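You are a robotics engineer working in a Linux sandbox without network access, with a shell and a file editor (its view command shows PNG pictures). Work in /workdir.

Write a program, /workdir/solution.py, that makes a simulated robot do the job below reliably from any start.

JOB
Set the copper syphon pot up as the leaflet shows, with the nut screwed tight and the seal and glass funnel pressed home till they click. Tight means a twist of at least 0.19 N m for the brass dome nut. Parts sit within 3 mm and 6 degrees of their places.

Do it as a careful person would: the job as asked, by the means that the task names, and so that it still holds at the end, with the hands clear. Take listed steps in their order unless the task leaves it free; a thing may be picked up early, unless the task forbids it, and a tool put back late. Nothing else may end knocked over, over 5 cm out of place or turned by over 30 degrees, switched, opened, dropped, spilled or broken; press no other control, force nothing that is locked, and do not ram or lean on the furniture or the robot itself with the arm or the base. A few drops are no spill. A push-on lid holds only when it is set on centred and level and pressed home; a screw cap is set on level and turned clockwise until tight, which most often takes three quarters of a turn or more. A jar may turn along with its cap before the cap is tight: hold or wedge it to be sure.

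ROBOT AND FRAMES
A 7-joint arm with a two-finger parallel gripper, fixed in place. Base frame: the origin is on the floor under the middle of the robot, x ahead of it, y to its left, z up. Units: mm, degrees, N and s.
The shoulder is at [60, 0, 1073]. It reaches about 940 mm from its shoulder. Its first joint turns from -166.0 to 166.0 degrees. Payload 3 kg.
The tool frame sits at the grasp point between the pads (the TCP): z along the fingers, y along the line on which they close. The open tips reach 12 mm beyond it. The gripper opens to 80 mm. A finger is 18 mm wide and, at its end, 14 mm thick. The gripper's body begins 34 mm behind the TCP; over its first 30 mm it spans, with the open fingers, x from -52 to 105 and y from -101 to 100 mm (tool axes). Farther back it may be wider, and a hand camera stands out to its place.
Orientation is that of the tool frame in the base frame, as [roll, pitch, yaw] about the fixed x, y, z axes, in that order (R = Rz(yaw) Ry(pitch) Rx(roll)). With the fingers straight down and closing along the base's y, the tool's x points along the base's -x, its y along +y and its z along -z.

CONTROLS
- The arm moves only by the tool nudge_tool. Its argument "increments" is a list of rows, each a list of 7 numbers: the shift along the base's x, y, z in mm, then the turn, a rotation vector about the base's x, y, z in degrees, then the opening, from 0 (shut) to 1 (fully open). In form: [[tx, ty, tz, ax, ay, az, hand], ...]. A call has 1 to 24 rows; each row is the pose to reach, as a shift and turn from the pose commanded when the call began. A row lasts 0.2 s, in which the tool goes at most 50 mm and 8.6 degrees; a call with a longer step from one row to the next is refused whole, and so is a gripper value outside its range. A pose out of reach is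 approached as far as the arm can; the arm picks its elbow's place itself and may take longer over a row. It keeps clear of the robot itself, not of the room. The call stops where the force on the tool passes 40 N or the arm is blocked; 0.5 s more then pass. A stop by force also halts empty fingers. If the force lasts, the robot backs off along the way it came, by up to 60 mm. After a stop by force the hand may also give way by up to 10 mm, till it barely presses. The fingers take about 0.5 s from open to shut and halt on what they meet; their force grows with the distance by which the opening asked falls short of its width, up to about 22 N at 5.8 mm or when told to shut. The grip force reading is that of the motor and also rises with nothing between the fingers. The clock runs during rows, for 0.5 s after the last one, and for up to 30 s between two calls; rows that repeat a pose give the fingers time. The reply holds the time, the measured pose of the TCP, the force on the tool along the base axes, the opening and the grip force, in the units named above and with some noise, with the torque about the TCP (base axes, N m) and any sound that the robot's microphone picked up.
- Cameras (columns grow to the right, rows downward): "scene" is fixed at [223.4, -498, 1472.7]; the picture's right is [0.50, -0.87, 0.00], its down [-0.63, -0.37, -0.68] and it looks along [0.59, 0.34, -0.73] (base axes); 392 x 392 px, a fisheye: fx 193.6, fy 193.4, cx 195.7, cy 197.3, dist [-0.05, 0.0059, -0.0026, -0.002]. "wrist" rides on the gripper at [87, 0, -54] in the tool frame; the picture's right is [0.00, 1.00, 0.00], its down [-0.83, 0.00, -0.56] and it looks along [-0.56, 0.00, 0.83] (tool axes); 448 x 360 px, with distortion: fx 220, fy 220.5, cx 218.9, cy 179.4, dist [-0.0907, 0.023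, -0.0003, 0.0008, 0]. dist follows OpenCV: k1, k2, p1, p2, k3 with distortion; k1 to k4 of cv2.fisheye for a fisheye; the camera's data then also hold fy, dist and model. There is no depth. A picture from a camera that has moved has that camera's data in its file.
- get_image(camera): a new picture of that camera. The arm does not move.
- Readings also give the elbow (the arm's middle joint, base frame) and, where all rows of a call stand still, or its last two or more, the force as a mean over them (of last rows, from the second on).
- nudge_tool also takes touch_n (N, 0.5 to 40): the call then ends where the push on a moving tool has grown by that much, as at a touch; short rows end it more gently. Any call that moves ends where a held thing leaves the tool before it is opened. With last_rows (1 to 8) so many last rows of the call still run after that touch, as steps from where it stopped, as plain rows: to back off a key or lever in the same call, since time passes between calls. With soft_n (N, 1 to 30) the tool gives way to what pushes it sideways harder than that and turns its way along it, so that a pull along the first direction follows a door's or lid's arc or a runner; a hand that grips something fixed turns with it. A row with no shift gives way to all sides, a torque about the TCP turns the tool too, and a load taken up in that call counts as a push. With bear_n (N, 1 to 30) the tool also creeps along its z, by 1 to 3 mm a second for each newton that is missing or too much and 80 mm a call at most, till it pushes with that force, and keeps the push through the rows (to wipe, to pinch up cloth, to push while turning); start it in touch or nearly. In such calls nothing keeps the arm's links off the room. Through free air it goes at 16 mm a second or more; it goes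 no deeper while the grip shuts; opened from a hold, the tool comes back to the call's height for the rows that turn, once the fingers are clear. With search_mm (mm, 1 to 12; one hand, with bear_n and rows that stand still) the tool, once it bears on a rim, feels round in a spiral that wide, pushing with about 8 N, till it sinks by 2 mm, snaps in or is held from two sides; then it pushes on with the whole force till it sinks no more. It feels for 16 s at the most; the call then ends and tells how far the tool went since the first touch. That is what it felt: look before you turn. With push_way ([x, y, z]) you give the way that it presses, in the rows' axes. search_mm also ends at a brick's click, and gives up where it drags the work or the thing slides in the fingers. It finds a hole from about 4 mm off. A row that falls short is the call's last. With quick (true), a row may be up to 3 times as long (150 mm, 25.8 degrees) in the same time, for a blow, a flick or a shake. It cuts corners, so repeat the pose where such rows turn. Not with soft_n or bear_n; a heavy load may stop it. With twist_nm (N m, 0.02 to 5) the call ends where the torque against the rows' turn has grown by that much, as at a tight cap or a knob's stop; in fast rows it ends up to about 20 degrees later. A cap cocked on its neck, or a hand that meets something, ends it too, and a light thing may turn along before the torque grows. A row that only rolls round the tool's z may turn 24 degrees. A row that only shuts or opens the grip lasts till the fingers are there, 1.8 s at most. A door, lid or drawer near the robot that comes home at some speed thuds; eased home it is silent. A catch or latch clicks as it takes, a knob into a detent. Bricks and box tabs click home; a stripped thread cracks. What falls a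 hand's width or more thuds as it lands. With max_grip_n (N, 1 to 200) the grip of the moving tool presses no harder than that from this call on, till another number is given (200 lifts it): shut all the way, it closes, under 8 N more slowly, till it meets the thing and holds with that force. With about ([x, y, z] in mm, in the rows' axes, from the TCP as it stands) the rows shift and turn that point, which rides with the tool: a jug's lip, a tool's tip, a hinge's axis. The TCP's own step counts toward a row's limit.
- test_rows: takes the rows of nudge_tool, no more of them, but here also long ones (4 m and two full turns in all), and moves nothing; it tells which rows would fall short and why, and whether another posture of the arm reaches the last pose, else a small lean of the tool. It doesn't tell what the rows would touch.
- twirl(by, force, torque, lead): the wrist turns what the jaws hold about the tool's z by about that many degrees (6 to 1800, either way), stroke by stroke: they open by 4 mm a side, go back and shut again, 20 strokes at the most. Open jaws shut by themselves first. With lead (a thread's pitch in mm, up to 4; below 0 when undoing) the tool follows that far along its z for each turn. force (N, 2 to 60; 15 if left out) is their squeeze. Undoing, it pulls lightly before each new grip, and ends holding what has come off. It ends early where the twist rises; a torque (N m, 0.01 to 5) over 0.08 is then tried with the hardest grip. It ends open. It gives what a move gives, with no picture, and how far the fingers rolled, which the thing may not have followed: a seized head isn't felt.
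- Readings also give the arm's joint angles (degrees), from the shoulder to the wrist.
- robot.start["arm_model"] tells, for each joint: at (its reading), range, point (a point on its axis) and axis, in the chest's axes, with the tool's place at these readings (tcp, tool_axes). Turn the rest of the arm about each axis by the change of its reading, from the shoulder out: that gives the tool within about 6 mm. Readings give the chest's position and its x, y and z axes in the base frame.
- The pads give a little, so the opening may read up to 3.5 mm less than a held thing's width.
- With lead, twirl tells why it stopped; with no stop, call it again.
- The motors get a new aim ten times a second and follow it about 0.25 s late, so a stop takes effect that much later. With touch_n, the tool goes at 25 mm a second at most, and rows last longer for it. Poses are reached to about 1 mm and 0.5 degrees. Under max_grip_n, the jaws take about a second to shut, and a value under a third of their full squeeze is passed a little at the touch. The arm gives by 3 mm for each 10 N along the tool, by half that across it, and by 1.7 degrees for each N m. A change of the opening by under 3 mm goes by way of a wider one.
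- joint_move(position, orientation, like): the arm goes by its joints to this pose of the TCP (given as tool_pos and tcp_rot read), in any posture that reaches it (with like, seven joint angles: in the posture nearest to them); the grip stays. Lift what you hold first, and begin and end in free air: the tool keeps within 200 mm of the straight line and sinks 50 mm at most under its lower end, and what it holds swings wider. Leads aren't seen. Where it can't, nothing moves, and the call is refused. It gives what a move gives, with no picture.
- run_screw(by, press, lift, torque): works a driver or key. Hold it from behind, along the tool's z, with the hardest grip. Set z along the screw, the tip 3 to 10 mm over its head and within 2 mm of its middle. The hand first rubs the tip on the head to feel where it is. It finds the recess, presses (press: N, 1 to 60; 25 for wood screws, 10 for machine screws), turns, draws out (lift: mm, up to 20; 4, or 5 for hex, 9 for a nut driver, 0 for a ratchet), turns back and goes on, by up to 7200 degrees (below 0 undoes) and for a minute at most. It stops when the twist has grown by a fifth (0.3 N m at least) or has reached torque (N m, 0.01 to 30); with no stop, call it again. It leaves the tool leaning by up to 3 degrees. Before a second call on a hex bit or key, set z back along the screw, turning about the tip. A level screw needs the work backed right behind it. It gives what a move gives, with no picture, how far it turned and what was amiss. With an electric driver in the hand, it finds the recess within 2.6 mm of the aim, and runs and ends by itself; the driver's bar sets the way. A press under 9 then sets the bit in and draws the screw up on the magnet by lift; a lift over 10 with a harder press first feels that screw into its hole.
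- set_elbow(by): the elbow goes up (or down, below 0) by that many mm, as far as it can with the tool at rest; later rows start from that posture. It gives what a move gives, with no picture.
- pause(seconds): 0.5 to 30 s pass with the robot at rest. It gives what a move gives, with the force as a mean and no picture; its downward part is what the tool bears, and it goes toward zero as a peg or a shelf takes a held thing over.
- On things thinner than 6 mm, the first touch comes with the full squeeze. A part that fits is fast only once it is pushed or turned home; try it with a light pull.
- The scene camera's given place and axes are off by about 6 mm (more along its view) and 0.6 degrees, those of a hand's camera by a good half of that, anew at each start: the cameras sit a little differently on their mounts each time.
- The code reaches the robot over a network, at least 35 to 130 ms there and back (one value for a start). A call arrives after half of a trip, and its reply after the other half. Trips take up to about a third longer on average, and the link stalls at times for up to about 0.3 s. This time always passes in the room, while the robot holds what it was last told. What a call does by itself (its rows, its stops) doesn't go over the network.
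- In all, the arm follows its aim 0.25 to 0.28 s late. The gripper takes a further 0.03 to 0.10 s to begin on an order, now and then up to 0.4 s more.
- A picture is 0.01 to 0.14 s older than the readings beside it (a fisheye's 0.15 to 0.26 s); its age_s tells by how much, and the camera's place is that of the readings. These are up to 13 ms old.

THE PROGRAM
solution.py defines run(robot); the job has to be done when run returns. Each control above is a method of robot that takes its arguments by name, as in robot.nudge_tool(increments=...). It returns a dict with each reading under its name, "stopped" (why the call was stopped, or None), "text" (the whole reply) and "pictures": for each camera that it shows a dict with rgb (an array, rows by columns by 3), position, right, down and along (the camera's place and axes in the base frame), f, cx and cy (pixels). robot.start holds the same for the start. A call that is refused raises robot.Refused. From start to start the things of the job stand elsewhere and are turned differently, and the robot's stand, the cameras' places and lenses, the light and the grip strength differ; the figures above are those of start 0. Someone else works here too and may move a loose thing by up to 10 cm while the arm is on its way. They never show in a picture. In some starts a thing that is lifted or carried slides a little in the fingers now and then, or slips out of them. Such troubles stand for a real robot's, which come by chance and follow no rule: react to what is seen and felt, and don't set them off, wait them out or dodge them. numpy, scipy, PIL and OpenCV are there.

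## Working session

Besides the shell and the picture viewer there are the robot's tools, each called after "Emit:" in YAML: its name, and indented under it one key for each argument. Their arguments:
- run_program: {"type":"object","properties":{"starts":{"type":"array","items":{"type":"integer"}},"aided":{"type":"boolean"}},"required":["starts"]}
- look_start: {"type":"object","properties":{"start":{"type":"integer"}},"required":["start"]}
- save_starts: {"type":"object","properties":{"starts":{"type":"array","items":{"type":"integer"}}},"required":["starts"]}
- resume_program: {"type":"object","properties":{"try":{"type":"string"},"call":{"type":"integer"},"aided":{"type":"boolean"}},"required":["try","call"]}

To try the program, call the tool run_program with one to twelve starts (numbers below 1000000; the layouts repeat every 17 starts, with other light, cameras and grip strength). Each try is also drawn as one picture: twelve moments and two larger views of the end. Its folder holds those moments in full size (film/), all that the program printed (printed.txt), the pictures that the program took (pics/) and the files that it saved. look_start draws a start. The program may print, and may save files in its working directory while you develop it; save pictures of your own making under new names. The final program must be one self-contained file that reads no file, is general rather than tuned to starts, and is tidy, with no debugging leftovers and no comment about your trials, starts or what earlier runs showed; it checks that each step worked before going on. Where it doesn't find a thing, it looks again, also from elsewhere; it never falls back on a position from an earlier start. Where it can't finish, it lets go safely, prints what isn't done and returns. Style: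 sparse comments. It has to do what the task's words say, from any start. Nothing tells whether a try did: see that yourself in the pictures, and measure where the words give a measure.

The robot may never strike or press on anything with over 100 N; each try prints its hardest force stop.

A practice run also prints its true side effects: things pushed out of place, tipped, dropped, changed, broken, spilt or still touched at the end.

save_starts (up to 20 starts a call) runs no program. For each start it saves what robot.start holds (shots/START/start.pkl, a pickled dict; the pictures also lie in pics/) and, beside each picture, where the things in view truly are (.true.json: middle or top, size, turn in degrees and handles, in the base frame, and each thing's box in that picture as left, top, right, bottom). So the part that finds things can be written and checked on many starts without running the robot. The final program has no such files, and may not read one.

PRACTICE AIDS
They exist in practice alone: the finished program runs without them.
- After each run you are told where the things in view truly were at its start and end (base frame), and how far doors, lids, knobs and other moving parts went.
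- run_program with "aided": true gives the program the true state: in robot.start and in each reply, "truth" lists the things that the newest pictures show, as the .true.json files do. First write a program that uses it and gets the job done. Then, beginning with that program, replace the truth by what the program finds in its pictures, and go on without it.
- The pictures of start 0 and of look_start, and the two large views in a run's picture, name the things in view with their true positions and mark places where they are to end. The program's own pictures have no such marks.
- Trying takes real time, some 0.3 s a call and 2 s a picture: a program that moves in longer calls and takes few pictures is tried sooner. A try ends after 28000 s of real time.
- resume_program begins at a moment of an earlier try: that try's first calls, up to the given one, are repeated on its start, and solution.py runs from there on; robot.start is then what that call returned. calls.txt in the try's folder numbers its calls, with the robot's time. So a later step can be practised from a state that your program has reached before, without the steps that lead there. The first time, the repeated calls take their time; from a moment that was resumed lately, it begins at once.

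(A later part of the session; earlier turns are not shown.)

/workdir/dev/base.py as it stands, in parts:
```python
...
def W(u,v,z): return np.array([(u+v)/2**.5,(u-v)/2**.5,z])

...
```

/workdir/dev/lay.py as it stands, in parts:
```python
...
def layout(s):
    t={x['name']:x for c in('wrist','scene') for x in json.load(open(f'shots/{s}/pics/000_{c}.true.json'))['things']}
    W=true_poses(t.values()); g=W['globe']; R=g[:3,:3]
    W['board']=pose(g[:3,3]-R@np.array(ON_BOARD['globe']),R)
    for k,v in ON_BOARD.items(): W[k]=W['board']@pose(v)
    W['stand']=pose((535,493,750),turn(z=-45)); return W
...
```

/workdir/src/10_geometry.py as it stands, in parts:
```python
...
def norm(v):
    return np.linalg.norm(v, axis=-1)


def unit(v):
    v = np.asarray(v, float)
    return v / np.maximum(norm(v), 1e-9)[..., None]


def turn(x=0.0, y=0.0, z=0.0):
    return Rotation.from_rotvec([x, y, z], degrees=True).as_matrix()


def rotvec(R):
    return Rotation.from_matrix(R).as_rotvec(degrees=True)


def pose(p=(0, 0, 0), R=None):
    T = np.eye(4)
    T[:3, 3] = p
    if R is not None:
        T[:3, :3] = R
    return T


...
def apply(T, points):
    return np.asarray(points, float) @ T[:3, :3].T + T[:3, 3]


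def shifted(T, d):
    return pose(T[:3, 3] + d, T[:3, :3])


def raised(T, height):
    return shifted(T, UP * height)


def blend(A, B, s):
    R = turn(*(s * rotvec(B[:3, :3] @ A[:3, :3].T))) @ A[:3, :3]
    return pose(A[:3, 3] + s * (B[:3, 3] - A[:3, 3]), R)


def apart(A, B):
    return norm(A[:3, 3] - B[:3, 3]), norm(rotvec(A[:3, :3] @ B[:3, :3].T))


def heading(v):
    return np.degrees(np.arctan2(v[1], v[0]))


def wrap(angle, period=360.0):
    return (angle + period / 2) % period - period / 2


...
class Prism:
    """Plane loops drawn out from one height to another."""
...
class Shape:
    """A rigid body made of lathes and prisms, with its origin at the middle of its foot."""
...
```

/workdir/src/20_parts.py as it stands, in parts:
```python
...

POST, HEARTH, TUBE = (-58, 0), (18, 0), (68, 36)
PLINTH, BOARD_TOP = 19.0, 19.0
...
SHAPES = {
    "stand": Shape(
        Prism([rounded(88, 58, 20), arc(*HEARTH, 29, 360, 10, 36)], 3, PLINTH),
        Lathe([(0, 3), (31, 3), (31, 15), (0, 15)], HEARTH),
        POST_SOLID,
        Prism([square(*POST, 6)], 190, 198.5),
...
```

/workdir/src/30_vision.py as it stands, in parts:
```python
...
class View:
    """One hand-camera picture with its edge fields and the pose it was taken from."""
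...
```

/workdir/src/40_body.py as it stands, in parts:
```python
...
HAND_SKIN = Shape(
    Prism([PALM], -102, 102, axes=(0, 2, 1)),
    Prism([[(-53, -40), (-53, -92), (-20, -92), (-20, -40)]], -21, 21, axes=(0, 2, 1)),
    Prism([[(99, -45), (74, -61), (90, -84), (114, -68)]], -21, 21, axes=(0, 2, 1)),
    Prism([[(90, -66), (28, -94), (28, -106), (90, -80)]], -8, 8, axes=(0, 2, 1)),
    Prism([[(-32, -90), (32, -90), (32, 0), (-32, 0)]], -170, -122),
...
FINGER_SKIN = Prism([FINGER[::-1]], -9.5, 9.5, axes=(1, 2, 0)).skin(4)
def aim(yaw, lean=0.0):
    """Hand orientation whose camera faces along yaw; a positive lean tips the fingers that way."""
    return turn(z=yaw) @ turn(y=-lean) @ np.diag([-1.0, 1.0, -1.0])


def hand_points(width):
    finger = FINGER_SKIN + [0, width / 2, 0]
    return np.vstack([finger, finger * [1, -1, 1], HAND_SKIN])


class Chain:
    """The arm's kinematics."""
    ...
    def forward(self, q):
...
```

```bash
cd /workdir; cat > src/50_arm.py <<'E'


# ---------------------------------------------------------------- moving the arm

class Trouble(Exception):
    """A step did not go as it should."""


def facing(T):
    """The hand's yaw, unwound so that the last joint stays within its range."""
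    outward = heading(T[:2, 3]) + 45
    return outward + wrap(heading(T[:3, 1]) - 90 - outward)


def between(A, B, s):
    spin = facing(B) - facing(A)
    T = blend(A, pose(B[:3, 3], turn(z=-spin) @ B[:3, :3]), s)
    return pose(T[:3, 3], turn(z=s * spin) @ T[:3, :3])


def stride(A, B, step, degrees=5.0, eased=False):
    """Poses from A (left out) to B."""
    spin = facing(B) - facing(A)
    distance, angle = apart(pose(A[:3, 3], turn(z=spin) @ A[:3, :3]), B)
    count = max(distance / step, np.hypot(spin, angle) / degrees, 1e-3)
    s = np.linspace(0, 1, int(np.ceil(count * 1.5 if eased else count)) + 1)[1:]
    return [between(A, B, k) for k in (s * s * (3 - 2 * s) if eased else s)]


class Arm:
    def __init__(self, robot):
        self.robot, self.chain, self.correction = robot, Chain(robot.start), np.eye(4)
        self.note(robot.start)
        self.opening = self.width

    def note(self, reply):
        self.reply, self.stopped = reply, reply["stopped"]
        self.tool = pose(reply["tool_pos"], Rotation.from_euler("xyz", reply["tcp_rot"], degrees=True).as_matrix())
        self.width, self.joints = reply["width"], np.array(reply["joint angles"])
        self.force = np.array(reply.get("mean force", reply["wrist_force"]))

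    def rows(self, poses):
        hand = float(np.clip(self.opening / 80, 0, 1))
        return [[*(T[:3, 3] - self.tool[:3, 3]).tolist(), *rotvec(T[:3, :3] @ self.tool[:3, :3].T).tolist(), hand]
                for T in poses]

    def nudge(self, poses, **options):
        self.note(self.robot.nudge_tool(increments=self.rows(poses), **options))

    def go(self, *stops, step=45.0, **options):
        poses = [T for A, B in zip((self.tool, *stops), stops) for T in stride(A, B, step, 7.5, eased=True)]
        for k in range(0, len(poses), 22):
            self.nudge(poses[k:k + 22], **options)
            if self.stopped:
                raise Trouble("the arm was stopped: " + self.stopped)
        distance, angle = apart(self.tool, stops[-1])
        if distance > 8 or angle > 4:
            raise Trouble("the arm fell short")

    def settle(self, T, within=0.35):
        for _ in range(5):
            miss = T[:3, 3] - self.tool[:3, 3]
            if norm(miss[:2]) < within and abs(miss[2]) < 2 * within and apart(T, self.tool)[1] < 0.4:
                break
            self.nudge(stride(self.tool, T, 5, 2) + [T])

    def feel(self, T, force, step=2.0):
        """Moves toward T till something pushes back; tells whether it did."""
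        while norm(T[:3, 3] - self.tool[:3, 3]) > 1.5:
            poses = stride(self.tool, T, step)
            self.nudge(poses[:24], touch_n=force)
            if self.stopped or len(poses) <= 24:
                break
        return bool(self.stopped)

    def grip(self, opening, **options):
        self.opening = opening
        self.nudge([self.tool] * 3, **options)

    def weigh(self):
        self.note(self.robot.pause(seconds=0.8))
        return self.force

    def look(self):
        picture = self.robot.get_image(camera="wrist")["pictures"]["wrist"]
        return View(picture, self.tool, self.width, self.correction)
E
cat > dev/log.py <<'E'


# ---- dev logging
import pickle, os
SHOTS, CALLS, TRUTH, LABEL = [], [], {}, ['']
class Spy:
    def __init__(s, robot):
        s._r = robot; s.start = robot.start; s.Refused = robot.Refused; s.last = robot.start; s._truth(robot.start)
    def _truth(s, r):
        for t in r.get('truth') or []: TRUTH[t['name']] = t
    def __getattr__(s, n):
        f = getattr(s._r, n)
        def g(**kw):
            r = f(**kw); s._truth(r)
            if n == 'get_image':
                SHOTS.append(dict(name=LABEL[0], pic=r['pictures'][kw['camera']], p=np.array(s.last['tool_pos']), R=Rotation.from_euler('xyz', s.last['tcp_rot'], degrees=True).as_matrix(), width=s.last['width'], truth=dict(TRUTH), fresh=[t['name'] for t in r.get('truth') or []], call=len(CALLS)))
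            elif 'tool_pos' in r: s.last = r
            CALLS.append((n, LABEL[0], kw, {k: v for k, v in r.items() if k not in ('pictures', 'truth')}))
            return r
        return g
def dump(**extra):
    pickle.dump(SHOTS, open('shots.pkl', 'wb')); pickle.dump(CALLS, open('calls.pkl', 'wb')); pickle.dump(extra, open('extra.pkl', 'wb'))
def say(arm, *a):
    r = arm.reply
    more = [l for l in r['text'].split('\n') if not l.startswith(('time_s', 'tool_pos', 'tcp_rot', 'wrist_force', 'moment', 'width', 'grip_force', 'joint', 'elbow', 'chest', 'mean force', 'truth'))]
    print(f'[{len(CALLS)}]', *a, r['tool_pos'], 'F', r.get('mean force', r['wrist_force']), 'M', r['moment'], 'w', r['width'], 'q', [round(x) for x in r['joint angles']], ' | '.join(more)[:300])
KEY = {'holder': 'wick holder', 'arm': 'fork arm'}
def true_places(ts=None):
    d = {}
    for t in (ts or TRUTH).values():
        n = t['name'].split()[-1]; n = KEY.get(n, n)
        if n in SHAPES:
            R = turn(z=t['yaw']); d[n] = pose(np.array(t['centre']) - R @ SHAPES[n].middle, R)
            if t['tilt'] < 1: d[n][2, 3] = t['foot_top_z'][0]
    return d
E
cat > dev/e2.py <<'E'

def run(robot):
    arm = Arm(Spy(robot))
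    home = pose((300, 520, 1150), aim(60))
    try:
        arm.go(home); say(arm, 'home')
        for head in (26, 45, 60, 75):
            for side in (1,):
                R = aim(head + 180, -60); T = pose((400, 700, 1050), R)
                A = pose((340, 590, 1150), aim(head + 180, 0))
                B = shifted(T, -60 * R[:, 2])
                try:
                    if facing(A) < 100: raise Trouble('facing')
                    arm.go(A); say(arm, head, 'A')
                    for s in (.3, .5, .7, .85, 1):
                        arm.go(between(A, B, s)); say(arm, head, s)
                    print(arm.robot.test_rows(increments=arm.rows([raised(B, -262), raised(T, -262)]))['text'])
                    arm.go(A); say(arm, head, 'A')
                except Trouble as e: say(arm, e)
                arm.go(pose((300, 520, 1150), aim(160))); arm.go(home); say(arm, 'home')
    finally: dump()
E
cat src/[1-5]*.py dev/log.py dev/e2.py > solution.py
```

```text
(no output)
```

Emit:
run_program:
  starts: [0]

```text
start 0: the program ran to its end; ended at 105 s after 45 calls; force stops 0; side effects: none; picture: runs/010_start0/film.png
truly, at the start (base frame, mm): copper spirit burner middle [637.0, 396.0, 769.0], turned -35.0 degrees; white wick holder middle [415.0, 712.0, 775.0], turned -25.0 degrees; steel snuffer middle [492.0, 338.0, 761.0], turned -68.0 degrees; steel windscreen middle [672.0, 263.0, 777.0], turned -36.0 degrees; copper fork arm middle [318.0, 610.0, 754.0], turned -32.0 degrees; collared glass globe middle [491.0, 700.0, 818.0], turned -25.0 degrees; white cloth filter middle [347.0, 750.0, 803.0], turned -25.0 degrees; copper syphon lid middle [757.0, 378.0, 764.0], turned -56.0 degrees; round handled stirrer middle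 [470.0, 763.0, 823.0], turned -25.0 degrees; brass dome nut middle [420.0, 578.0, 761.0], turned -54.0 degrees; red rubber seal middle [451.0, 400.0, 760.0], turned -37.0 degrees; small glass funnel middle [415.0, 771.0, 877.0], turned -25.0 degrees; walnut syphon stand middle [535.0, 493.0, 854.0], turned -45.0 degrees; beech drying board middle [442.0, 736.0, 810.0], turned -25.0 degrees
truly, at the end (base frame, mm): copper spirit burner middle [637.0, 396.0, 769.0], turned -35.0 degrees; white wick holder middle [415.0, 712.0, 775.0], turned -25.0 degrees; steel snuffer middle [492.0, 338.0, 761.0], turned -68.0 degrees; steel windscreen middle [672.0, 263.0, 777.0], turned -36.0 degrees; copper fork arm middle [318.0, 610.0, 754.0], turned -32.0 degrees; collared glass globe middle [491.0, 700.0, 818.0], turned -25.0 degrees; white cloth filter middle [347.0, 750.0, 803.0], turned -25.0 degrees; copper syphon lid middle [757.0, 378.0, 764.0], turned -56.0 degrees; round handled stirrer middle [470.0, 763.0, 823.0], turned -25.0 degrees; brass dome nut middle [420.0, 578.0, 761.0], turned -54.0 degrees; red rubber seal middle [451.0, 400.0, 760.0], turned -37.0 degrees; small glass funnel middle [415.0, 771.0, 877.0], turned -25.0 degrees; walnut syphon stand middle [535.0, 493.0, 854.0], turned -45.0 degrees
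01] w 80.1 q [78, 19, -17, 104, -94, 11, -72] 
every row is in reach
[21] 45 A [339.6, 590.2, 1148.5] F [0.4, 0.4, 0.0] M [-0.01, 0.0, 0.0] w 80.1 q [58, 17, 8, 84, -3, 79, -159] 
[23] home [299.6, 520.8, 1149.7] F [0.0, 0.3, 0.0] M [0.0, 0.02, -0.01] w 80.1 q [58, 2, 7, 104, 0, 74, 5] 
[25] 60 A [340.2, 590.3, 1148.5] F [0.0, -0.3, -0.2] M [0.04, -0.04, 0.07] w 80.1 q [53, 18, 14, 84, -4, 78, -173] 
[26] 60 0.3 [351.0, 609.0, 1129.1] F [-0.5, -0.4, 0.5] M [-0.03, -0.01, -0.01] w 80.1 q [52, 11, 14, 101, -6, 50, -172] 
[27] 60 0.5 [356.6, 622.6, 1116.0] F [-0.3, 0.1, -0.1] M [0.01, 0.01, 0.0] w 80.1 q [52, 10, 14, 109, -9, 31, -169] 
[28] 60 0.7 [363.9, 634.9, 1100.8] F [-1.4, 0.1, -0.6] M [0.04, -0.01, -0.03] w 80.1 q [54, 12, 10, 115, -19, 11, -160] 
[29] 60 0.85 [367.3, 645.5, 1089.6] F [0.6, -0.1, -0.4] M [0.03, 0.05, 0.03] w 80.1 q [69, 16, -10, 116, -33, -3, -144] 
[30] 60 1 [376.0, 655.9, 1080.6] F [0.4, -0.8, 0.8] M [0.01, 0.01, 0.02] w 80.1 q [95, 25, -41, 115, -35, -19, -134] 
would fall short: row 1, 2 (row 1: joint 6 at its end (1 is at the shoulder); short by 119.0 mm and 0.0 degrees; another posture of the arm reaches the last pose)
[32] 60 A [339.3, 589.8, 1150.4] F [-0.1, 0.2, -0.1] M [-0.01, -0.01, -0.01] w 80.1 q [47, 18, 21, 84, -7, 79, -171] 
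[34] home [298.2, 520.8, 1149.3] F [0.4, 0.0, -0.8] M [-0.01, 0.0, -0.01] w 80.1 q [48, 2, 18, 104, -1, 74, 6] 
[36] 75 A [340.9, 590.2, 1151.2] F [-1.0, 0.2, -0.5] M [0.02, -0.02, -0.02] w 80.1 q [43, 19, 26, 83, -8, 80, -186] 
[37] 75 0.3 [353.4, 607.4, 1130.1] F [0.0, -0.1, -0.1] M [0.01, -0.03, -0.02] w 80.1 q [38, 12, 27, 101, -3, 51, -189] 
[38] 75 0.5 [364.9, 620.3, 1115.8] F [-0.8, -0.7, -0.1] M [-0.01, -0.02, 0.0] w 80.1 q [36, 12, 28, 109, 2, 32, -194] 
[39] 75 0.7 [371.9, 632.1, 1099.2] F [0.9, 0.0, -0.6] M [-0.04, -0.02, -0.01] w 80.1 q [34, 14, 32, 115, 7, 11, -200] 
[40] 75 0.85 [380.3, 640.2, 1090.1] F [0.5, 0.4, 0.8] M [-0.01, -0.04, 0.04] w 80.1 q [25, 20, 41, 117, 6, -2, -202] 
[41] 75 1 [386.1, 649.2, 1079.4] F [-0.3, -0.1, -0.3] M [0.01, 0.02, 0.01] w 80.1 q [20, 28, 47, 118, 2, -16, -205] 
would fall short: row 1, 2 (row 1: joint 6, 7 at its end (1 is at the shoulder); short by 56.0 mm and 1.0 degrees; another posture of the arm reaches the last pose)
[43] 75 A [337.7, 591.4, 1149.3] F [-0.1, -0.7, -0.3] M [-0.03, 0.01, 0.01] w 80.1 q [31, 22, 42, 84, -14, 80, -181] 
[45] home [299.8, 520.3, 1149.8] F [-0.6, 0.1, 0.2] M [0.01, 0.02, -0.02] w 80.1 q [33, 2, 33, 105, -1, 73, 6]
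```

```bash
cd /workdir; sed -E 's/F \[[^]]*\] M \[[^]]*\]//' runs/010_start0/printed.txt | head -22
```

```text
[1] home [299.0, 520.7, 1151.1]  w 80.1 q [68, 2, -3, 104, 0, 74, 5] 
[3] 26 A [340.4, 589.1, 1149.5]  w 80.1 q [60, 17, 5, 84, -1, 79, -141] 
[4] 26 0.3 [343.3, 616.3, 1129.9]  w 80.1 q [64, 14, 4, 96, -16, 58, -131] 
[5] 26 0.5 [346.6, 632.9, 1114.5]  w 80.1 q [67, 14, 2, 102, -29, 46, -120] 
[6] 26 0.7 [349.5, 651.4, 1100.3]  w 80.1 q [71, 16, -2, 103, -48, 38, -104] 
[7] 26 0.85 [352.4, 663.5, 1091.1]  w 80.1 q [78, 18, -9, 103, -62, 35, -90] 
[8] 26 1 [353.3, 678.4, 1079.8]  w 80.1 q [82, 21, -12, 102, -78, 35, -75] 
every row is in reach
[10] 26 A [339.9, 589.8, 1149.4]  w 80.1 q [61, 17, 4, 84, -1, 79, -141] 
[12] home [300.3, 519.6, 1150.0]  w 80.1 q [61, 2, 4, 105, 0, 74, 5] 
[14] 45 A [338.6, 590.9, 1150.6]  w 80.1 q [56, 18, 11, 84, -3, 79, -158] 
[15] 45 0.3 [347.6, 611.8, 1129.4]  w 80.1 q [57, 12, 10, 100, -11, 52, -153] 
[16] 45 0.5 [350.1, 625.9, 1114.5]  w 80.1 q [58, 11, 8, 108, -21, 35, -144] 
[17] 45 0.7 [358.0, 643.1, 1101.7]  w 80.1 q [62, 13, 3, 110, -40, 21, -128] 
[18] 45 0.85 [360.0, 651.5, 1090.6]  w 80.1 q [72, 15, -10, 110, -64, 14, -103] 
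[19] 45 1 [364.0, 663.4, 1080.1]  w 80.1 q [78, 19, -17, 104, -94, 11, -72] 
every row is in reach
[21] 45 A [339.6, 590.2, 1148.5]  w 80.1 q [58, 17, 8, 84, -3, 79, -159] 
[23] home [299.6, 520.8, 1149.7]  w 80.1 q [58, 2, 7, 104, 0, 74, 5] 
[25] 60 A [340.2, 590.3, 1148.5]  w 80.1 q [53, 18, 14, 84, -4, 78, -173] 
[26] 60 0.3 [351.0, 609.0, 1129.1]  w 80.1 q [52, 11, 14, 101, -6, 50, -172] 
[27] 60 0.5 [356.6, 622.6, 1116.0]  w 80.1 q [52, 10, 14, 109, -9, 31, -169] 
```

```bash
cd /workdir; cat > tmp/a.py <<'E'
exec(open('/workdir/dev/load.py').read())
ch=Chain(pickle.load(open('shots/0/start.pkl','rb')))
C=[c for c in pickle.load(open('runs/010_start0/calls.pkl','rb')) if c[0]=='nudge_tool']
def TT(r): return pose(r['tool_pos'],Rotation.from_euler('xyz',r['tcp_rot'],degrees=True).as_matrix())
def solve(T,q,W,k,n=4):
    for i in range(n):
        X,P,A=ch.forward(q); e=np.r_[T[:3,3]-X[:3,3],200*np.radians(rotvec(T[:3,:3]@X[:3,:3].T))]
        J=np.vstack([np.cross(A,X[:3,3]-P).T,200*A.T]); Ji=(W[:,None]*J.T)@np.linalg.inv((J*W)@J.T+10*np.eye(6))
        q=q+np.degrees(Ji@e)
    return q
for a,b in zip(C,C[1:]):
    T=TT(a[3]); q=np.array(a[3]['joint angles']); off=inv(T)@ch.forward(q)[0]
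    for r in b[2]['increments']:
        q=solve(pose(T[:3,3]+r[:3],turn(*r[3:6])@T[:3,:3])@off,q,np.ones(7),0)
    print(np.round(b[3]['joint angles']),(np.array(b[3]['joint angles'])-a[3]['joint angles']).round(),(q-b[3]['joint angles']).round())
E
python tmp/a.py
```

```text
[  63.   15.    2.   88.   -1.   78. -115.] [  -5.   13.    5.  -17.   -1.    4. -120.] [-1. -0.  1.  0. -0. -0. -0.]
[  60.   17.    5.   84.   -1.   79. -141.] [ -3.   2.   3.  -4.  -1.   1. -26.] [ 1.  0. -1. -0.  0.  0.  0.]
[  64.   14.    4.   96.  -16.   58. -131.] [  4.  -3.  -1.  11. -14. -20.  10.] [ 0. -0. -1.  0.  0. -1. -0.]
[  67.   14.    2.  102.  -29.   46. -120.] [  3.  -0.  -2.   6. -14. -13.  11.] [ 0.  0. -0. -0.  0.  0. -0.]
[  71.   16.   -2.  103.  -48.   38. -104.] [  4.   2.  -4.   2. -19.  -8.  16.] [ 0. -0. -0.  0.  0.  0. -0.]
[ 78.  18.  -9. 103. -62.  35. -90.] [  7.   2.  -7.  -0. -14.  -3.  14.] [-3. -0.  3. -0. -1.  1.  1.]
[ 82.  21. -12. 102. -78.  35. -75.] [  4.   3.  -3.  -2. -16.   1.  15.] [ 0. -0. -0.  0.  1. -0. -1.]
[  61.   17.    4.   84.   -1.   79. -141.] [-20.  -4.  16. -18.  76.  44. -66.] [ 1. -0. -2.  0.  0. -0. -0.]
[ 62.   2.   3. 105.   0.  73. -95.] [  1. -16.  -1.  21.   1.  -6.  46.] [ 1.  0. -1. -0. -0.  0.  0.]
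[ 61.   2.   4. 105.   0.  74.   5.] [ -1.   0.   1.   0.   0.   0. 100.] [ 2.  0. -2. -0. -0.  0. -0.]
[  60.   12.    5.   91.   -1.   77. -112.] [  -1.   11.    1.  -14.   -2.    3. -118.] [-3.  0.  4. -0. -1.  0.  1.]
[  56.   18.   11.   84.   -3.   79. -158.] [ -4.   5.   6.  -7.  -2.   2. -46.] [ 1. -0. -1.  0.  0. -0. -0.]
[  57.   12.   10.  100.  -11.   52. -153.] [  1.  -6.  -1.  16.  -8. -27.   6.] [ 0. -0. -0.  0.  0. -0. -0.]
[  58.   11.    8.  108.  -21.   35. -144.] [  2.  -1.  -2.   8. -10. -18.   9.] [ 0.  0. -0. -1.  0.  1. -1.]
[  62.   13.    3.  110.  -40.   21. -128.] [  3.   2.  -5.   2. -19. -14.  16.] [ 0. -0. -0.  1. -1. -0.  1.]
[  72.   15.  -10.  110.  -64.   14. -103.] [ 10.   2. -13.  -1. -24.  -8.  24.] [-3.  0.  3. -0. -1.  0.  0.]
[ 78.  19. -17. 104. -94.  11. -72.] [  6.   4.  -7.  -5. -30.  -2.  31.] [ 1. -0. -1.  0.  1.  0. -0.]
[  58.   17.    8.   84.   -3.   79. -159.] [-20.  -2.  25. -20.  92.  68. -87.] [ 1.  0. -1. -0.  1.  0. -0.]
[ 59.   2.   6. 105.   0.  73. -95.] [  1. -16.  -2.  21.   3.  -5.  64.] [ 2.  0. -2. -0. -0.  0.  0.]
[ 58.   2.   7. 104.   0.  74.   5.] [ -1.   0.   1.  -1.   0.   0. 100.] [ 2. -0. -2.  0. -0. -0.  0.]
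[  58.   12.    7.   92.   -1.   77. -110.] [   0.   10.    0.  -13.   -1.    3. -115.] [-4.  0.  5.  0. -1. -0.  1.]
[  53.   18.   14.   84.   -4.   78. -173.] [ -6.   6.   7.  -7.  -3.   2. -63.] [ 1. -0. -2. -0.  1.  0. -1.]
[  52.   11.   14.  101.   -6.   50. -172.] [ -1.  -6.   0.  17.  -1. -29.   0.] [ 0.  0. -0. -0. -0.  0.  0.]
[  52.   10.   14.  109.   -9.   31. -169.] [  0.  -1.  -1.   8.  -4. -19.   3.] [ 0.  0. -0.  0.  0. -1. -0.]
[  54.   12.   10.  115.  -19.   11. -160.] [  2.   2.  -4.   6. -10. -20.   9.] [ 0.  0. -0. -0.  0.  0. -0.]
[  69.   16.  -10.  116.  -33.   -3. -144.] [ 16.   4. -19.   1. -14. -14.  16.] [-3. -0.  3. -1. -4.  1.  3.]
[  95.   25.  -41.  115.  -35.  -19. -134.] [ 26.  10. -32.  -1.  -2. -16.  10.] [ 3.  1. -4. -0. -3. -1.  4.]
[  47.   18.   21.   84.   -7.   79. -171.] [-48.  -7.  62. -30.  28.  98. -38.] [-6.  1.  8. -0. -3.  1.  2.]
[ 48.   2.  18. 104.  -0.  74. -95.] [  1. -16.  -4.  20.   6.  -5.  77.] [ 2.  0. -1.  0. -0. -0.  0.]
[ 48.   2.  18. 104.  -1.  74.   6.] [  0.   0.   0.   0.  -0.  -0. 100.] [ 1.  0. -1. -0.  0.  0. -0.]
[  49.   11.   18.   93.   -4.   76. -109.] [   1.    9.    0.  -12.   -3.    3. -114.] [-4.  0.  4.  0. -0. -0.  0.]
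[  43.   19.   26.   83.   -8.   80. -186.] [ -6.   8.   8. -10.  -4.   3. -77.] [ 1. -0. -1.  0.  0. -0. -0.]
[  38.   12.   27.  101.   -3.   51. -189.] [ -4.  -7.   1.  17.   5. -29.  -4.] [ 0. -0. -0.  0.  0. -1. -0.]
[  36.   12.   28.  109.    2.   32. -194.] [ -2.  -1.   1.   8.   5. -19.  -5.] [ 0. -0. -0.  0. -0. -0.  1.]
[  34.   14.   32.  115.    7.   11. -200.] [ -2.   2.   3.   7.   5. -20.  -6.] [ 0. -0. -0. -1.  1.  1. -1.]
[  25.   20.   41.  117.    6.   -2. -202.] [ -9.   6.  10.   2.  -1. -13.  -2.] [ 2. -1. -1. -0.  7.  0. -6.]
[  20.   28.   47.  118.    2.  -16. -205.] [ -5.   8.   6.   0.  -4. -13.  -3.] [ 1. -0. -0. -0.  2. -0. -1.]
[  31.   22.   42.   84.  -14.   80. -181.] [ 11.  -6.  -5. -34. -16.  96.  23.] [  8.  -2. -11.  -0.   4.  -0.  -3.]
[ 31.   2.  35. 104.  -1.  74. -94.] [ -0. -19.  -7.  20.  13.  -6.  87.] [ 1. -0. -0.  0. -0. -0.  1.]
[ 33.   2.  33. 105.  -1.  73.   6.] [  2.  -0.  -2.   0.   0.  -1. 101.] [-0.  0.  0. -0. -0.  0. -0.]
```

```bash
cd /workdir; python - <<'E'
s=open('src/40_body.py').read()
s=s[:s.index('def hand_points')]+'''def finger_points(width):
    finger = FINGER_SKIN + [0, width / 2, 0]
    return np.vstack([finger, finger * [1, -1, 1]])


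class Chain:
    """The arm's kinematics."""
    GIRTH = np.array([48, 48, 52, 55, 52, 42, 35, 57, 57, 70])

    def __init__(self, start):
        model, chest = start["arm_model"], pose(start["chest position"], np.array(start["chest axes"]).T)
        self.zero, self.range = np.array(model["at"]), np.array(model["range"])
        self.points, self.axes = apply(chest, model["point"]), unit(model["axis"]) @ chest[:3, :3].T
        self.tool = chest @ pose(model["tcp"], Rotation.from_matrix(np.array(model["tool_axes"]).T).as_matrix())
        self.shoulder = self.points[0]

    def forward(self, q):
        R, t, points, axes = np.eye(3), np.zeros(3), [], []
        for point, axis, angle in zip(self.points, self.axes, np.radians(q - self.zero)):
            points.append(R @ point + t)
            axes.append(R @ axis)
            R = R @ cv2.Rodrigues(axis * angle)[0]
            t = points[-1] - R @ point
        return pose(t, R) @ self.tool, np.array(points), np.array(axes)

    def solve(self, T, q, rounds=6):
        """The joint angles for T that lie nearest to q, or None."""
        for _ in range(rounds):
            X, points, axes = self.forward(q)
            miss = np.r_[T[:3, 3] - X[:3, 3], 200 * np.radians(rotvec(T[:3, :3] @ X[:3, :3].T))]
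            if norm(miss) < 0.7:
                return q
            J = np.vstack([np.cross(axes, X[:3, 3] - points).T, 200 * axes.T])
            change = np.degrees(J.T @ np.linalg.solve(J @ J.T + 30 * np.eye(6), miss))
            q = q + change * min(1, 20 / abs(change).max())
        return None

    def slack(self, q):
        return min((q - self.range[:, 0]).min(), (self.range[:, 1] - q).min(), q[3] - 40)

    def postures(self, T):
        """Elbow-up postures that reach T, the easiest first."""
        found, outward = [], heading(T[:3, 3] - self.shoulder)
        for elbow, forearm in itertools.product((0, 30, -30), (0, 100, -100)):
            roll = wrap(outward - facing(T) - forearm + 45) - 45
            q = self.solve(T, np.array([outward - 0.7 * elbow, 40, elbow, 80, forearm, 45, roll]), 30)
            if q is not None:
                q[4], q[6] = wrap(q[4]), wrap(q[6] + 45) - 45
                if self.slack(q) > 4:
                    found.append(q)
        return sorted(found, key=lambda q: abs(q[2]) + 0.3 * abs(q[4]))

    def links(self, q):
        """Centres of the balls, of radii GIRTH, that stand for the wrist and forearm."""
        T, points, axes = self.forward(q)
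        wrist, along, across, roll = points[5], axes[4], axes[5], apply(T, (0, 0, -207))
        offsets = ((0, 0), (0, 80), (60, 80), (130, 75), (210, 0), (280, 0))
        return np.array([roll, roll - 35 * T[:3, 2], (roll + wrist) / 2,
                         *(wrist - a * along + b * across for a, b in offsets), points[3]])

    def stretch(self, T):
        """How far the wrist is from the shoulder with the tool at T."""
        d = apply(T, (0, 0, -207)) - self.shoulder
        along = d @ T[:3, 2]
        return np.hypot(np.sqrt(d @ d - along ** 2) - 88, along)
'''
open('src/40_body.py','w').write(s)
E
cat > src/60_bench.py <<'E'


# ---------------------------------------------------------------- keeping clear

BACKDROP = Shape(Prism([[(135, 0), (520, 0), (520, 290), (290, 290)]], -30, 450, axes=(1, 2, 0)),
                 Prism([[(290, 0), (520, 0), (520, 290), (290, 290)]], -400, -30, axes=(1, 2, 0)))


class Bench:
    """What stands on the table, and how much room it leaves the arm."""

    def __init__(self, chain):
        self.chain, self.places, self.table = chain, {}, TABLE_HEIGHT

    def things(self, *skip):
        return [(SHAPES[name], place) for name, place in self.places.items() if name not in skip]

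    def gap(self, points, skip=(), girth=None):
        girth = np.zeros(len(points)) if girth is None else girth
        gap = min(60.0, (points[:, 2] - girth).min() - self.table)
        lo, hi = points.min(0), points.max(0)
        behind = [(BACKDROP, self.places["stand"])] if "stand" in self.places else []
        for shape, place in self.things(*skip) + behind:
            middle, reach = apply(place, shape.middle), gap + girth.max()
            if norm(middle - np.clip(middle, lo, hi)) - shape.radius < reach:
                local = apply(inv(place), points)
                near = ((local > shape.lo - reach) & (local < shape.hi + reach)).all(1)
                if near.any():
                    gap = min(gap, (shape.distance(local[near]) - girth[near]).min())
        return gap

    def room(self, T, width, name):
        """Clearance of the hand as it works on a part; its fingertips may come close to what is below."""
        fingers = apply(T, finger_points(width))
        if self.gap(fingers, [name]) < 0.3:
            return -1.0
        return min(self.gap(apply(T, HAND_SKIN), [name]), 2 * self.gap(fingers + 10 * UP, [name]))

    def trace(self, stops, q, load=None):
        """Clearances along a path and the posture at its end; no posture if the joints can't follow."""
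        gaps = []
        for T in [stops[0]] + [T for A, B in zip(stops, stops[1:]) for T in stride(A, B, 20, 6)]:
            q = self.chain.solve(T, q)
            if q is None or (gaps and self.chain.slack(q) < 2):
                return np.array([-99.0]), None
            gap = self.gap(self.chain.links(q), girth=Chain.GIRTH)
            gaps.append(gap if load is None else min(gap, self.gap(apply(T, load))))
        return np.array(gaps), q

    def detours(self, A, B):
        def via(T, rise, inward):
            top = max(A[2, 3], B[2, 3]) + rise
            return shifted(T, np.r_[-inward * unit(T[:2, 3] - self.chain.shoulder[:2]), top - T[2, 3]])

        ways = [[A, B]]
        for rise, inward in itertools.product((0, 50, 110, 180, 260, 340), (0, 60, 130, 220)):
            a, b = via(A, rise, inward), via(B, rise, inward)
            ways += [[A, a, B], [A, b, B], [A, a, b, B]]
            if inward:
                ways += [[A, via(A, rise, 0), b, B], [A, a, via(B, rise, 0), B]]
        ways = [way for way in ways if all(self.chain.stretch(T) < 714 for T in way)]
        return sorted(ways, key=lambda way: sum(apart(*leg)[0] + 30 for leg in zip(way, way[1:])))

    def route(self, A, q, stops, load):
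        """A clear way from A to the first stop, in a posture that can go on through the other stops."""
        B, tries = stops[0], 0
        ends = [(T[:3, 3], min(0.9 * self.gap(apply(T, load)) - 1, 15)) for T in (A, B)]
        for way in self.detours(A, B):
            poses = [T for leg in zip(way, way[1:]) for T in stride(*leg, 20, 6)]
            order = sorted(range(len(poses)), key=lambda k: k % 4)
            if all(self.gap(apply(poses[k], load)) >= min(30, *(g + 0.15 * norm(poses[k][:3, 3] - p) for p, g in ends))
                   for k in order):
                gaps, there = self.trace(way, q)
                if gaps.min() > min(15, gaps[0] - 2) and there is not None and self.trace(stops, there)[0].min() > 10:
                    return way[1:]
                tries += 1
                if tries > 7:
                    break
        return None
E
python - <<'E'
s=open('/workdir/src/20_parts.py').read()
s=s.replace('POST, HEARTH, TUBE =','TABLE_HEIGHT = 750.0\nPOST, HEARTH, TUBE =')
open('/workdir/src/20_parts.py','w').write(s)
E
cat > tmp/a.py <<'E'
exec(open('/workdir/dev/lay.py').read().split("if __name__")[0])
print(len(HAND_SKIN),len(FINGER_SKIN))
for s in range(17):
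    b=Bench(ch); b.places=layout(s); W=b.places; by=heading(W['board'][:3,0])+90
    W['burner']=W['stand']@pose((18,0,15))
    t=time.time();C=[]
    for lean in (-65,-60,-55,40):
        for y in range(-30,30,3):
            R=aim(by+y+(180 if lean<0 else 0),lean); T=pose(apply(W['wick holder'],(0,0,29))-4*R[:,2],R)
            st=[shifted(T,-90*R[:,2]),T,raised(T,22)]
            C.append((min(b.room(X,24,'wick holder') for X in st[1:]+[between(st[0],T,.5)]),lean,y,st))
    C.sort(key=lambda c:-c[0]); c=C[0]
    print(s,round(by),[(round(c[0],1),c[1],c[2]) for c in C[:3]],[(round(c[0],1),c[1],c[2]) for c in C if c[1]==40][:1],round(time.time()-t,1))
    for q in ch.postures(c[3][0]):
        g,e=b.trace(c[3],q); print('    ',q.round(),round(g.min()),round(ch.slack(q)))
E
python tmp/a.py
```

```text
5136 360
0 65 [(np.float64(10.2), -60, -3), (np.float64(9.3), -60, 0), (np.float64(9.2), -60, -6)] [(np.float64(0.2), 40, -30)] 2.6
1 63 [(np.float64(10.2), -60, -3), (np.float64(9.3), -60, 0), (np.float64(9.2), -60, -6)] [(np.float64(2.3), 40, -3)] 2.6
     [  38.   42.   29.  109. -159.   30.  -34.] 39 5
2 62 [(np.float64(10.2), -60, -3), (np.float64(9.3), -60, 0), (np.float64(9.2), -60, -6)] [(np.float64(2.9), 40, -3)] 2.4
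     [  39.   40.   29.  112. -158.   32.  -33.] 50 6
3 58 [(np.float64(10.2), -60, -3), (np.float64(9.3), -60, 0), (np.float64(9.2), -60, -6)] [(np.float64(3.6), 40, -3)] 2.6
     [  66.   39.    4.  106. -151.   27.  -22.] 49 13
     [  83.   40.  -15.  104. -154.   22.   -7.] 57 10
     [  89.   41.  -21.  103. -156.   20.   -2.] 60 8
     [  45.   42.   26.  108. -149.   33.  -37.] 56 15
4 75 [(np.float64(10.2), -60, -3), (np.float64(9.3), -60, 0), (np.float64(9.2), -60, -6)] [(np.float64(3.6), 40, -3)] 2.8
     [ 70.  38.  -7. 106. 159.  26.  19.] 33 5
     [ 90.  42. -28. 108. 156.  31.  35.] 60 8
5 66 [(np.float64(10.2), -60, -3), (np.float64(9.3), -60, 0), (np.float64(9.2), -60, -6)] [(np.float64(3.6), 40, -3)] 2.7
6 43 [(np.float64(10.2), -60, -3), (np.float64(9.3), -60, 0), (np.float64(9.2), -60, -6)] [(np.float64(3.6), 40, -3)] 2.6
     [  75.   38.   -0.  108. -122.   36.  -33.] 60 42
     [  96.   41.  -24.  106. -118.   25.  -25.] 60 46
     [  54.   40.   23.  110. -127.   45.  -40.] 60 37
     [ 131.   74.  -60.  118.    2.  -19. -106.] 1 14
     [132.  75. -63. 118.  -4. -19. -99.] 8 14
     [132.  75. -63. 118.  -6. -19. -97.] 11 14
     [ 126.   68.  -63.   96. -129.   -3.   18.] 60 30
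7 52 [(np.float64(10.2), -60, -3), (np.float64(9.3), -60, 0), (np.float64(9.2), -60, -6)] [(np.float64(3.6), 40, -3)] 2.5
     [  71.   38.    1.  107. -137.   30.  -27.] 60 27
     [  91.   41.  -21.  105. -138.   22.  -14.] 60 26
     [  50.   40.   24.  109. -139.   38.  -38.] 60 25
     [ 106.   47.  -37.  102. -142.   16.    0.] 60 22
     [ 119.   59.  -52.   97. -157.    8.   30.] 60 7
8 54 [(np.float64(5.6), -60, -12), (np.float64(4.8), -65, -15), (np.float64(4.0), -60, -9)] [(np.float64(-0.1), 40, -30)] 2.8
     [  68.   40.   -0.  105. -132.   30.  -30.] 56 32
     [ 118.   69.  -54.  115.    8.  -26. -122.] -10 7
     [ 118.   70.  -54.  115.    8.  -26. -121.] -10 7
     [ 119.   70.  -55.  115.    5.  -26. -118.] -8 7
     [  87.   43.  -22.  102. -131.   22.  -19.] 49 33
     [  47.   42.   23.  107. -135.   39.  -41.] 60 29
     [ 108.   55.  -47.   97. -138.    9.    7.] 57 26
     [ 117.   66.  -56.   91. -159.    2.   40.] 60 5
9 69 [(np.float64(10.2), -60, -3), (np.float64(9.3), -60, 0), (np.float64(9.2), -60, -6)] [(np.float64(2.3), 40, -3)] 2.8
10 26 [(np.float64(10.2), -60, -3), (np.float64(9.3), -60, 0), (np.float64(9.2), -60, -6)] [(np.float64(3.6), 40, -3)] 2.5
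     [  76.   41.    2.  103. -100.   46.  -42.] 60 58
     [ 95.  44. -21. 103. -90.  35. -41.] 60 55
     [  57.   44.   24.  104. -109.   57.  -45.] 60 55
     [131.  73. -63. 110. -15.   4. -81.] 30 26
     [117.  55. -49. 104. -69.  18. -45.] 60 44
     [128.  67. -61. 108. -38.   7. -64.] 57 32
11 64 [(np.float64(10.2), -60, -3), (np.float64(9.3), -60, 0), (np.float64(9.2), -60, -6)] [(np.float64(3.6), 40, -3)] 2.4
12 50 [(np.float64(10.2), -60, -3), (np.float64(9.3), -60, 0), (np.float64(9.2), -60, -6)] [(np.float64(1.1), 40, -3)] 2.6
     [  66.   37.    1.  108. -142.   30.  -25.] 52 22
     [  86.   40.  -20.  106. -144.   23.  -11.] 50 20
     [  45.   40.   24.  111. -142.   37.  -37.] 60 22
     [  96.   43.  -30.  105. -146.   19.   -2.] 54 18
     [ 112.   54.  -47.  101. -157.   12.   25.] 60 7
13 46 [(np.float64(8.3), -60, -6), (np.float64(8.3), -60, 0), (np.float64(8.2), -60, -9)] [(np.float64(3.6), 40, -3)] 2.5
     [  76.   37.   -0.  110. -122.   36.  -32.] 60 42
     [  97.   40.  -24.  108. -118.   26.  -25.] 60 46
     [  55.   39.   23.  112. -126.   46.  -40.] 60 38
     [ 133.   74.  -61.  119.    2.  -19. -104.] 3 14
     [134.  75. -63. 119.  -5. -19. -97.] 10 14
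     [134.  75. -64. 119.  -7. -19. -95.] 13 14
     [ 128.   67.  -63.   98. -127.   -2.   16.] 60 31
     [ 129.   74.  -63.   91. -160.   -7.   55.] 60 4
14 44 [(np.float64(10.2), -60, -3), (np.float64(9.3), -60, 0), (np.float64(9.2), -60, -6)] [(np.float64(0.5), 40, -6)] 2.5
     [  72.   34.   -1.  115. -131.   35.  -26.] 60 33
     [ 129.   70.  -57.  125.    8.  -27. -115.] -6 6
     [ 129.   70.  -58.  125.    7.  -27. -114.] -5 6
     [ 129.   71.  -59.  125.    4.  -27. -111.] -3 6
     [  94.   37.  -24.  113. -130.   27.  -16.] 60 34
     [  49.   36.   24.  117. -133.   44.  -36.] 60 31
     [ 110.   44.  -41.  110. -132.   18.   -4.] 60 32
     [ 126.   61.  -58.  104. -149.    5.   32.] 60 15
15 60 [(np.float64(10.2), -60, -3), (np.float64(9.3), -60, 0), (np.float64(9.2), -60, -6)] [(np.float64(1.2), 40, -3)] 2.4
     [  63.   39.    6.  104. -155.   26.  -21.] 38 9
     [  80.   40.  -12.  102. -159.   22.   -6.] 48 5
     [  43.   43.   27.  106. -153.   31.  -37.] 44 11
16 39 [(np.float64(10.2), -60, -3), (np.float64(9.3), -60, 0), (np.float64(9.2), -60, -6)] [(np.float64(3.6), 40, -3)] 2.6
     [  78.   38.    0.  109. -114.   40.  -36.] 60 50
     [  99.   41.  -23.  107. -108.   29.  -31.] 60 56
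     [  58.   40.   23.  110. -120.   50.  -41.] 60 44
     [136.  75. -64. 117.  -5. -11. -94.] 14 22
     [136.  75. -66. 117. -16. -11. -84.] 28 22
     [136.  75. -68. 116. -27. -11. -73.] 44 22
     [ 131.   81.  -71.   86. -140.  -16.   45.] 60 17
```

```bash
cd /workdir; sed -i 's/itertools.product((0, 30, -30), (0, 100, -100))/itertools.product((0, 30, -30, 55, -55), (0, 130, -130))/; s/np.array(\[outward - 0.7 \* elbow, 40, elbow, 80, forearm, 45, roll\])/np.array([outward - 0.85 * elbow, 40, elbow, 90, forearm, 45, roll])/' src/40_body.py
cat > tmp/a.py <<'E'
exec(open('/workdir/dev/lay.py').read().split("if __name__")[0])
for s in (0,1,4,5,9,11,15):
    b=Bench(ch); b.places=layout(s); W=b.places; by=heading(W['board'][:3,0])+90
    W['burner']=W['stand']@pose((18,0,15))
    R=aim(by-3+180,-60); T=pose(apply(W['wick holder'],(0,0,29))-4*R[:,2],R)
    st=[shifted(T,-90*R[:,2]),T,raised(T,22)]
    print(s,round(by),T[:3,3].round())
    for q in ch.postures(st[0]):
        g,e=b.trace(st,q); g2,e2=b.trace([st[0],raised(st[0],300)],q)
        print('    ',q.round(),round(g.min()),round(ch.slack(q)),round(g2.min()),None if e2 is None else e2.round())
for h in (55,65,75,90,110,135):
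    R=aim(h+180,-60); T=pose(apply(W['stand'],(18,0,69))-4*R[:,2],R); st=[raised(T,30),T,shifted(T,-60*R[:,2])]
    print(h,b.room(T,24,'wick holder'))
    for q in ch.postures(st[0]):
        g,e=b.trace(st,q); g2,e2=b.trace([st[0],raised(st[0],250)],q)
        print('    ',q.round(),round(g.min()),round(ch.slack(q)),round(g2.min()),None if e2 is None else e2.round())
E
python tmp/a.py
```

```text
0 65 [413. 708. 787.]
1 63 [365. 698. 787.]
     [  39.   42.   29.  109. -159.   30.  -34.] 39 5 60 [  45.   10.   16.  111. -101.    2.  -81.]
     [  24.   49.   44.  111. -158.   34.  -48.] 46 6 60 [  22.   12.   41.  112. -102.    6.  -84.]
4 75 [397. 691. 787.]
     [ 69.  38.  -6. 106. 160.  26.  18.] 31 4 60 [ 49.  11.  22. 110.  96.  -1.  80.]
     [ 76.  39. -14. 107. 158.  27.  24.] 42 6 60 [ 64.  10.   6. 110.  97.   1.  81.]
     [ 91.  42. -28. 108. 156.  31.  35.] 60 8 60 [ 86.  11. -18. 110.  98.   5.  83.]
     [105.  49. -43. 110. 155.  35.  49.] 60 9 60 [109.  13. -43. 111. 100.   9.  85.]
5 66 [372. 710. 787.]
9 69 [406. 714. 787.]
11 64 [362. 684. 787.]
15 60 [366. 715. 787.]
     [  63.   39.    5.  104. -155.   25.  -20.] 38 9 60 [ 78.  12. -17. 109. -92.   2. -83.]
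     [  73.   40.   -5.  103. -157.   23.  -12.] 40 7 60 [107.  17. -50. 109. -84.  -6. -84.]
     [  58.   40.   11.  104. -154.   27.  -25.] 38 10 60 [ 68.  11.  -7. 109. -93.   3. -84.]
     [  42.   43.   28.  106. -153.   31.  -37.] 45 11 60 [ 44.  12.  20. 109. -96.   7. -84.]
     [  28.   50.   43.  108. -153.   36.  -50.] 52 11 60 [ 21.  15.  45. 110. -99.  13. -86.]
55 20.82874269760641
     [ 42.  35.   3. 109. 158.  24.  14.] 60 6 60 [ 25.  12.  26. 109. 114.   0.  59.]
     [ 49.  34.  -5. 109. 156.  26.  19.] 60 8 60 [ 38.  11.  13. 110. 112.   3.  63.]
     [ 58.  35. -14. 110. 155.  27.  25.] 60 9 60 [ 50.  11.  -0. 111. 112.   5.  66.]
     [ 72.  38. -29. 111. 153.  31.  36.] 60 11 60 [ 70.  11. -22. 112. 111.   8.  70.]
     [ 87.  45. -44. 113. 152.  36.  49.] 60 12 60 [ 93.  14. -46. 113. 111.  13.  74.]
65 26.10065359942473
     [ 45.  34.  -2. 110. 138.  30.  27.] 60 26 60 [ 43.   9.   4. 114.  98.  15.  72.]
     [ 50.  34.  -7. 111. 138.  31.  30.] 60 26 60 [ 50.   9.  -3. 115.  99.  16.  72.]
     [ 30.  35.  14. 109. 139.  25.  19.] 60 25 60 [ 23.  10.  26. 114.  96.  12.  71.]
     [ 23.  37.  22. 108. 140.  22.  14.] 60 24 60 [  9.  12.  41. 114.  95.  10.  71.]
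     [ 68.  37. -27. 113. 139.  38.  39.] 60 25 60 [ 72.  10. -27. 115. 100.  19.  73.]
     [ 10.  42.  35. 106. 143.  17.   2.] 60 21 60 [-18.  39.  81. 101. 118. -17.  25.]
     [  6.  44.  40. 105. 146.  15.  -4.] 60 18 60 [-16.  37.  76.  98. 134. -16.   9.]
     [ 84.  44. -43. 114. 141.  45.  49.] 60 23 60 [ 94.  14. -52. 115. 103.  25.  75.]
75 26.10065359942473
     [ 42.  35.  -1. 111. 122.  35.  34.] 60 42 60 [ 43.   9.  -0. 115.  89.  27.  73.]
     [ 42.  35.  -1. 111. 122.  35.  34.] 60 42 60 [ 43.   9.  -0. 115.  89.  27.  73.]
     [ 19.  38.  25. 108. 119.  25.  25.] 60 45 60 [ 15.  10.  30. 115.  86.  23.  74.]
     [-16.  70.  61. 121.  -3. -20. 109.] 60 10 -99 None
     [-16.  71.  62. 120.   1. -20. 105.] 60 13 -99 None
     [ 17.  39.  27. 108. 119.  23.  24.] 60 45 60 [ 12.  10.  33. 115.  85.  23.  74.]
     [ 65.  38. -26. 112. 127.  45.  42.] 60 37 60 [ 71.  10. -30. 115.  93.  31.  73.]
     [-17.  72.  64. 120.   5. -20. 100.] 60 13 60 [-30.  38.  82. 123.  19.  -1. 116.]
     [-17.  72.  65. 120.   8. -20.  97.] 60 13 60 [-30.  37.  82. 123.  23.  -1. 113.]
     [  5.  45.  41. 106. 118.  16.  17.] 60 46 60 [ -7.  15.  55. 115.  80.  18.  75.]
     [ 80.  44. -43. 114. 131.  53.  49.] 60 33 60 [ 93.  15. -55. 115.  97.  37.  74.]
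     [-10.  61.  61. 100. 127.   0. -10.] 60 33 60 [-18.  56.  88.  91. 131. -28.  -7.]
     [-13.  70.  63.  93. 158.  -6. -49.] 52 6 -99 None
90 24.20738711503129
     [ 38.  36.  -1. 108. 102.  45.  41.] 60 62 60 [ 41.  11.  -4. 112.  80.  45.  72.]
     [ 27.  37.  12. 108.  97.  39.  40.] 60 62 60 [ 27.  11.  11. 112.  77.  43.  73.]
     [ 16.  39.  25. 108.  93.  33.  39.] 60 60 60 [ 15.  12.  25. 112.  75.  40.  73.]
     [ 14.  40.  28. 108.  91.  32.  39.] 60 59 60 [ 12.  12.  28. 112.  74.  40.  73.]
     [ 60.  39. -26. 109. 111.  56.  44.] 60 53 60 [ 68.  13. -33. 111.  84.  50.  71.]
     [-21.  73.  64. 117.  -2.  -0.  97.] 60 22 60 [-33.  48.  84. 118.   6.  15. 114.]
     [  2.  45.  41. 108.  84.  24.  39.] 60 54 60 [ -2.  15.  43. 112.  70.  37.  75.]
     [-20.  71.  65. 116.  14.   0.  84.] 60 28 60 [-32.  42.  82. 118.  22.  17. 103.]
     [ -6.  52.  52. 109.  74.  16.  42.] 60 47 60 [-13.  18.  57. 113.  65.  33.  77.]
     [ -8.  54.  55. 109.  71.  14.  44.] 60 45 60 [-15.  20.  59. 113.  63.  32.  77.]
     [-17.  66.  65. 114.  38.   3.  65.] 60 33 60 [-28.  32.  77. 115.  43.  22.  88.]
     [ 74.  46. -43. 110. 117.  65.  48.] 60 47 60 [ 88.  19. -57. 111.  90.  57.  71.]
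110 10.53759765625
     [ 34.  41.  -1. 100.  80.  60.  45.] 60 58 60 [ 36.  18.  -4. 101.  69.  67.  69.]
     [ 36.  41.  -4. 100.  81.  61.  45.] 60 58 60 [ 38.  18.  -7. 101.  69.  68.  68.]
     [ 17.  43.  20. 101.  68.  50.  48.] 60 56 60 [ 15.  19.  20. 101.  62.  62.  71.]
     [ 17.  43.  20. 101.  68.  50.  48.] 60 56 60 [ 15.  19.  20. 101.  62.  62.  71.]
     [  4.  47.  35. 102.  57.  42.  52.] 60 52 60 [ -1.  22.  39. 102.  56.  57.  73.]
     [ 55.  45. -27. 100.  93.  72.  45.] 60 54 60 [ 61.  22. -34. 100.  77.  75.  67.]
     [ -2.  51.  43. 103.  48.  38.  56.] 60 48 60 [-10.  26.  50. 103.  50.  54.  76.]
     [-14.  63.  57. 105.  24.  30.  70.] 60 36 60 [-25.  39.  71. 105.  29.  45.  87.]
     [-19.  70.  63. 106.   7.  28.  81.] 60 29 60 [-29.  49.  79. 106.  13.  41.  97.]
     [ 67.  51. -42. 100. 102.  81.  46.] 60 48 60 [ 76.  28. -54. 100.  85.  82.  66.]
135 6.897674560546875
     [26. 52.  7. 80. 54. 77. 48.] 60 40 60 [24. 33.  7. 78. 53. 91. 66.]
     [35. 52. -6. 80. 63. 83. 46.] 60 40 60 [35. 33. -8. 78. 60. 95. 63.]
     [20. 53. 15. 81. 48. 74. 51.] 60 41 60 [17. 33. 17. 79. 49. 88. 67.]
     [ 38.  53. -10.  80.  65.  84.  45.] 60 40 60 [ 38.  33. -12.  78.  62.  96.  63.]
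     [11. 55. 27. 82. 38. 69. 55.] 60 42 60 [ 7. 36. 31. 79. 41. 84. 70.]
     [10. 56. 29. 82. 36. 69. 55.] 60 42 60 [ 6. 36. 34. 80. 40. 83. 71.]
     [ 49.  56. -27.  79.  77.  92.  43.] 60 39 60 [ 51.  36. -32.  77.  72. 102.  61.]
     [-1. 63. 45. 83. 21. 64. 63.] 60 36 60 [-7. 44. 54. 81. 26. 78. 77.]
     [-7. 69. 54. 84.  8. 62. 70.] 60 30 60 [-13.  51.  66.  81.  15.  75.  83.]
     [ 57.  60. -40.  79.  87.  99.  42.] 60 39 60 [ 60.  41. -47.  76.  80. 108.  59.]
```

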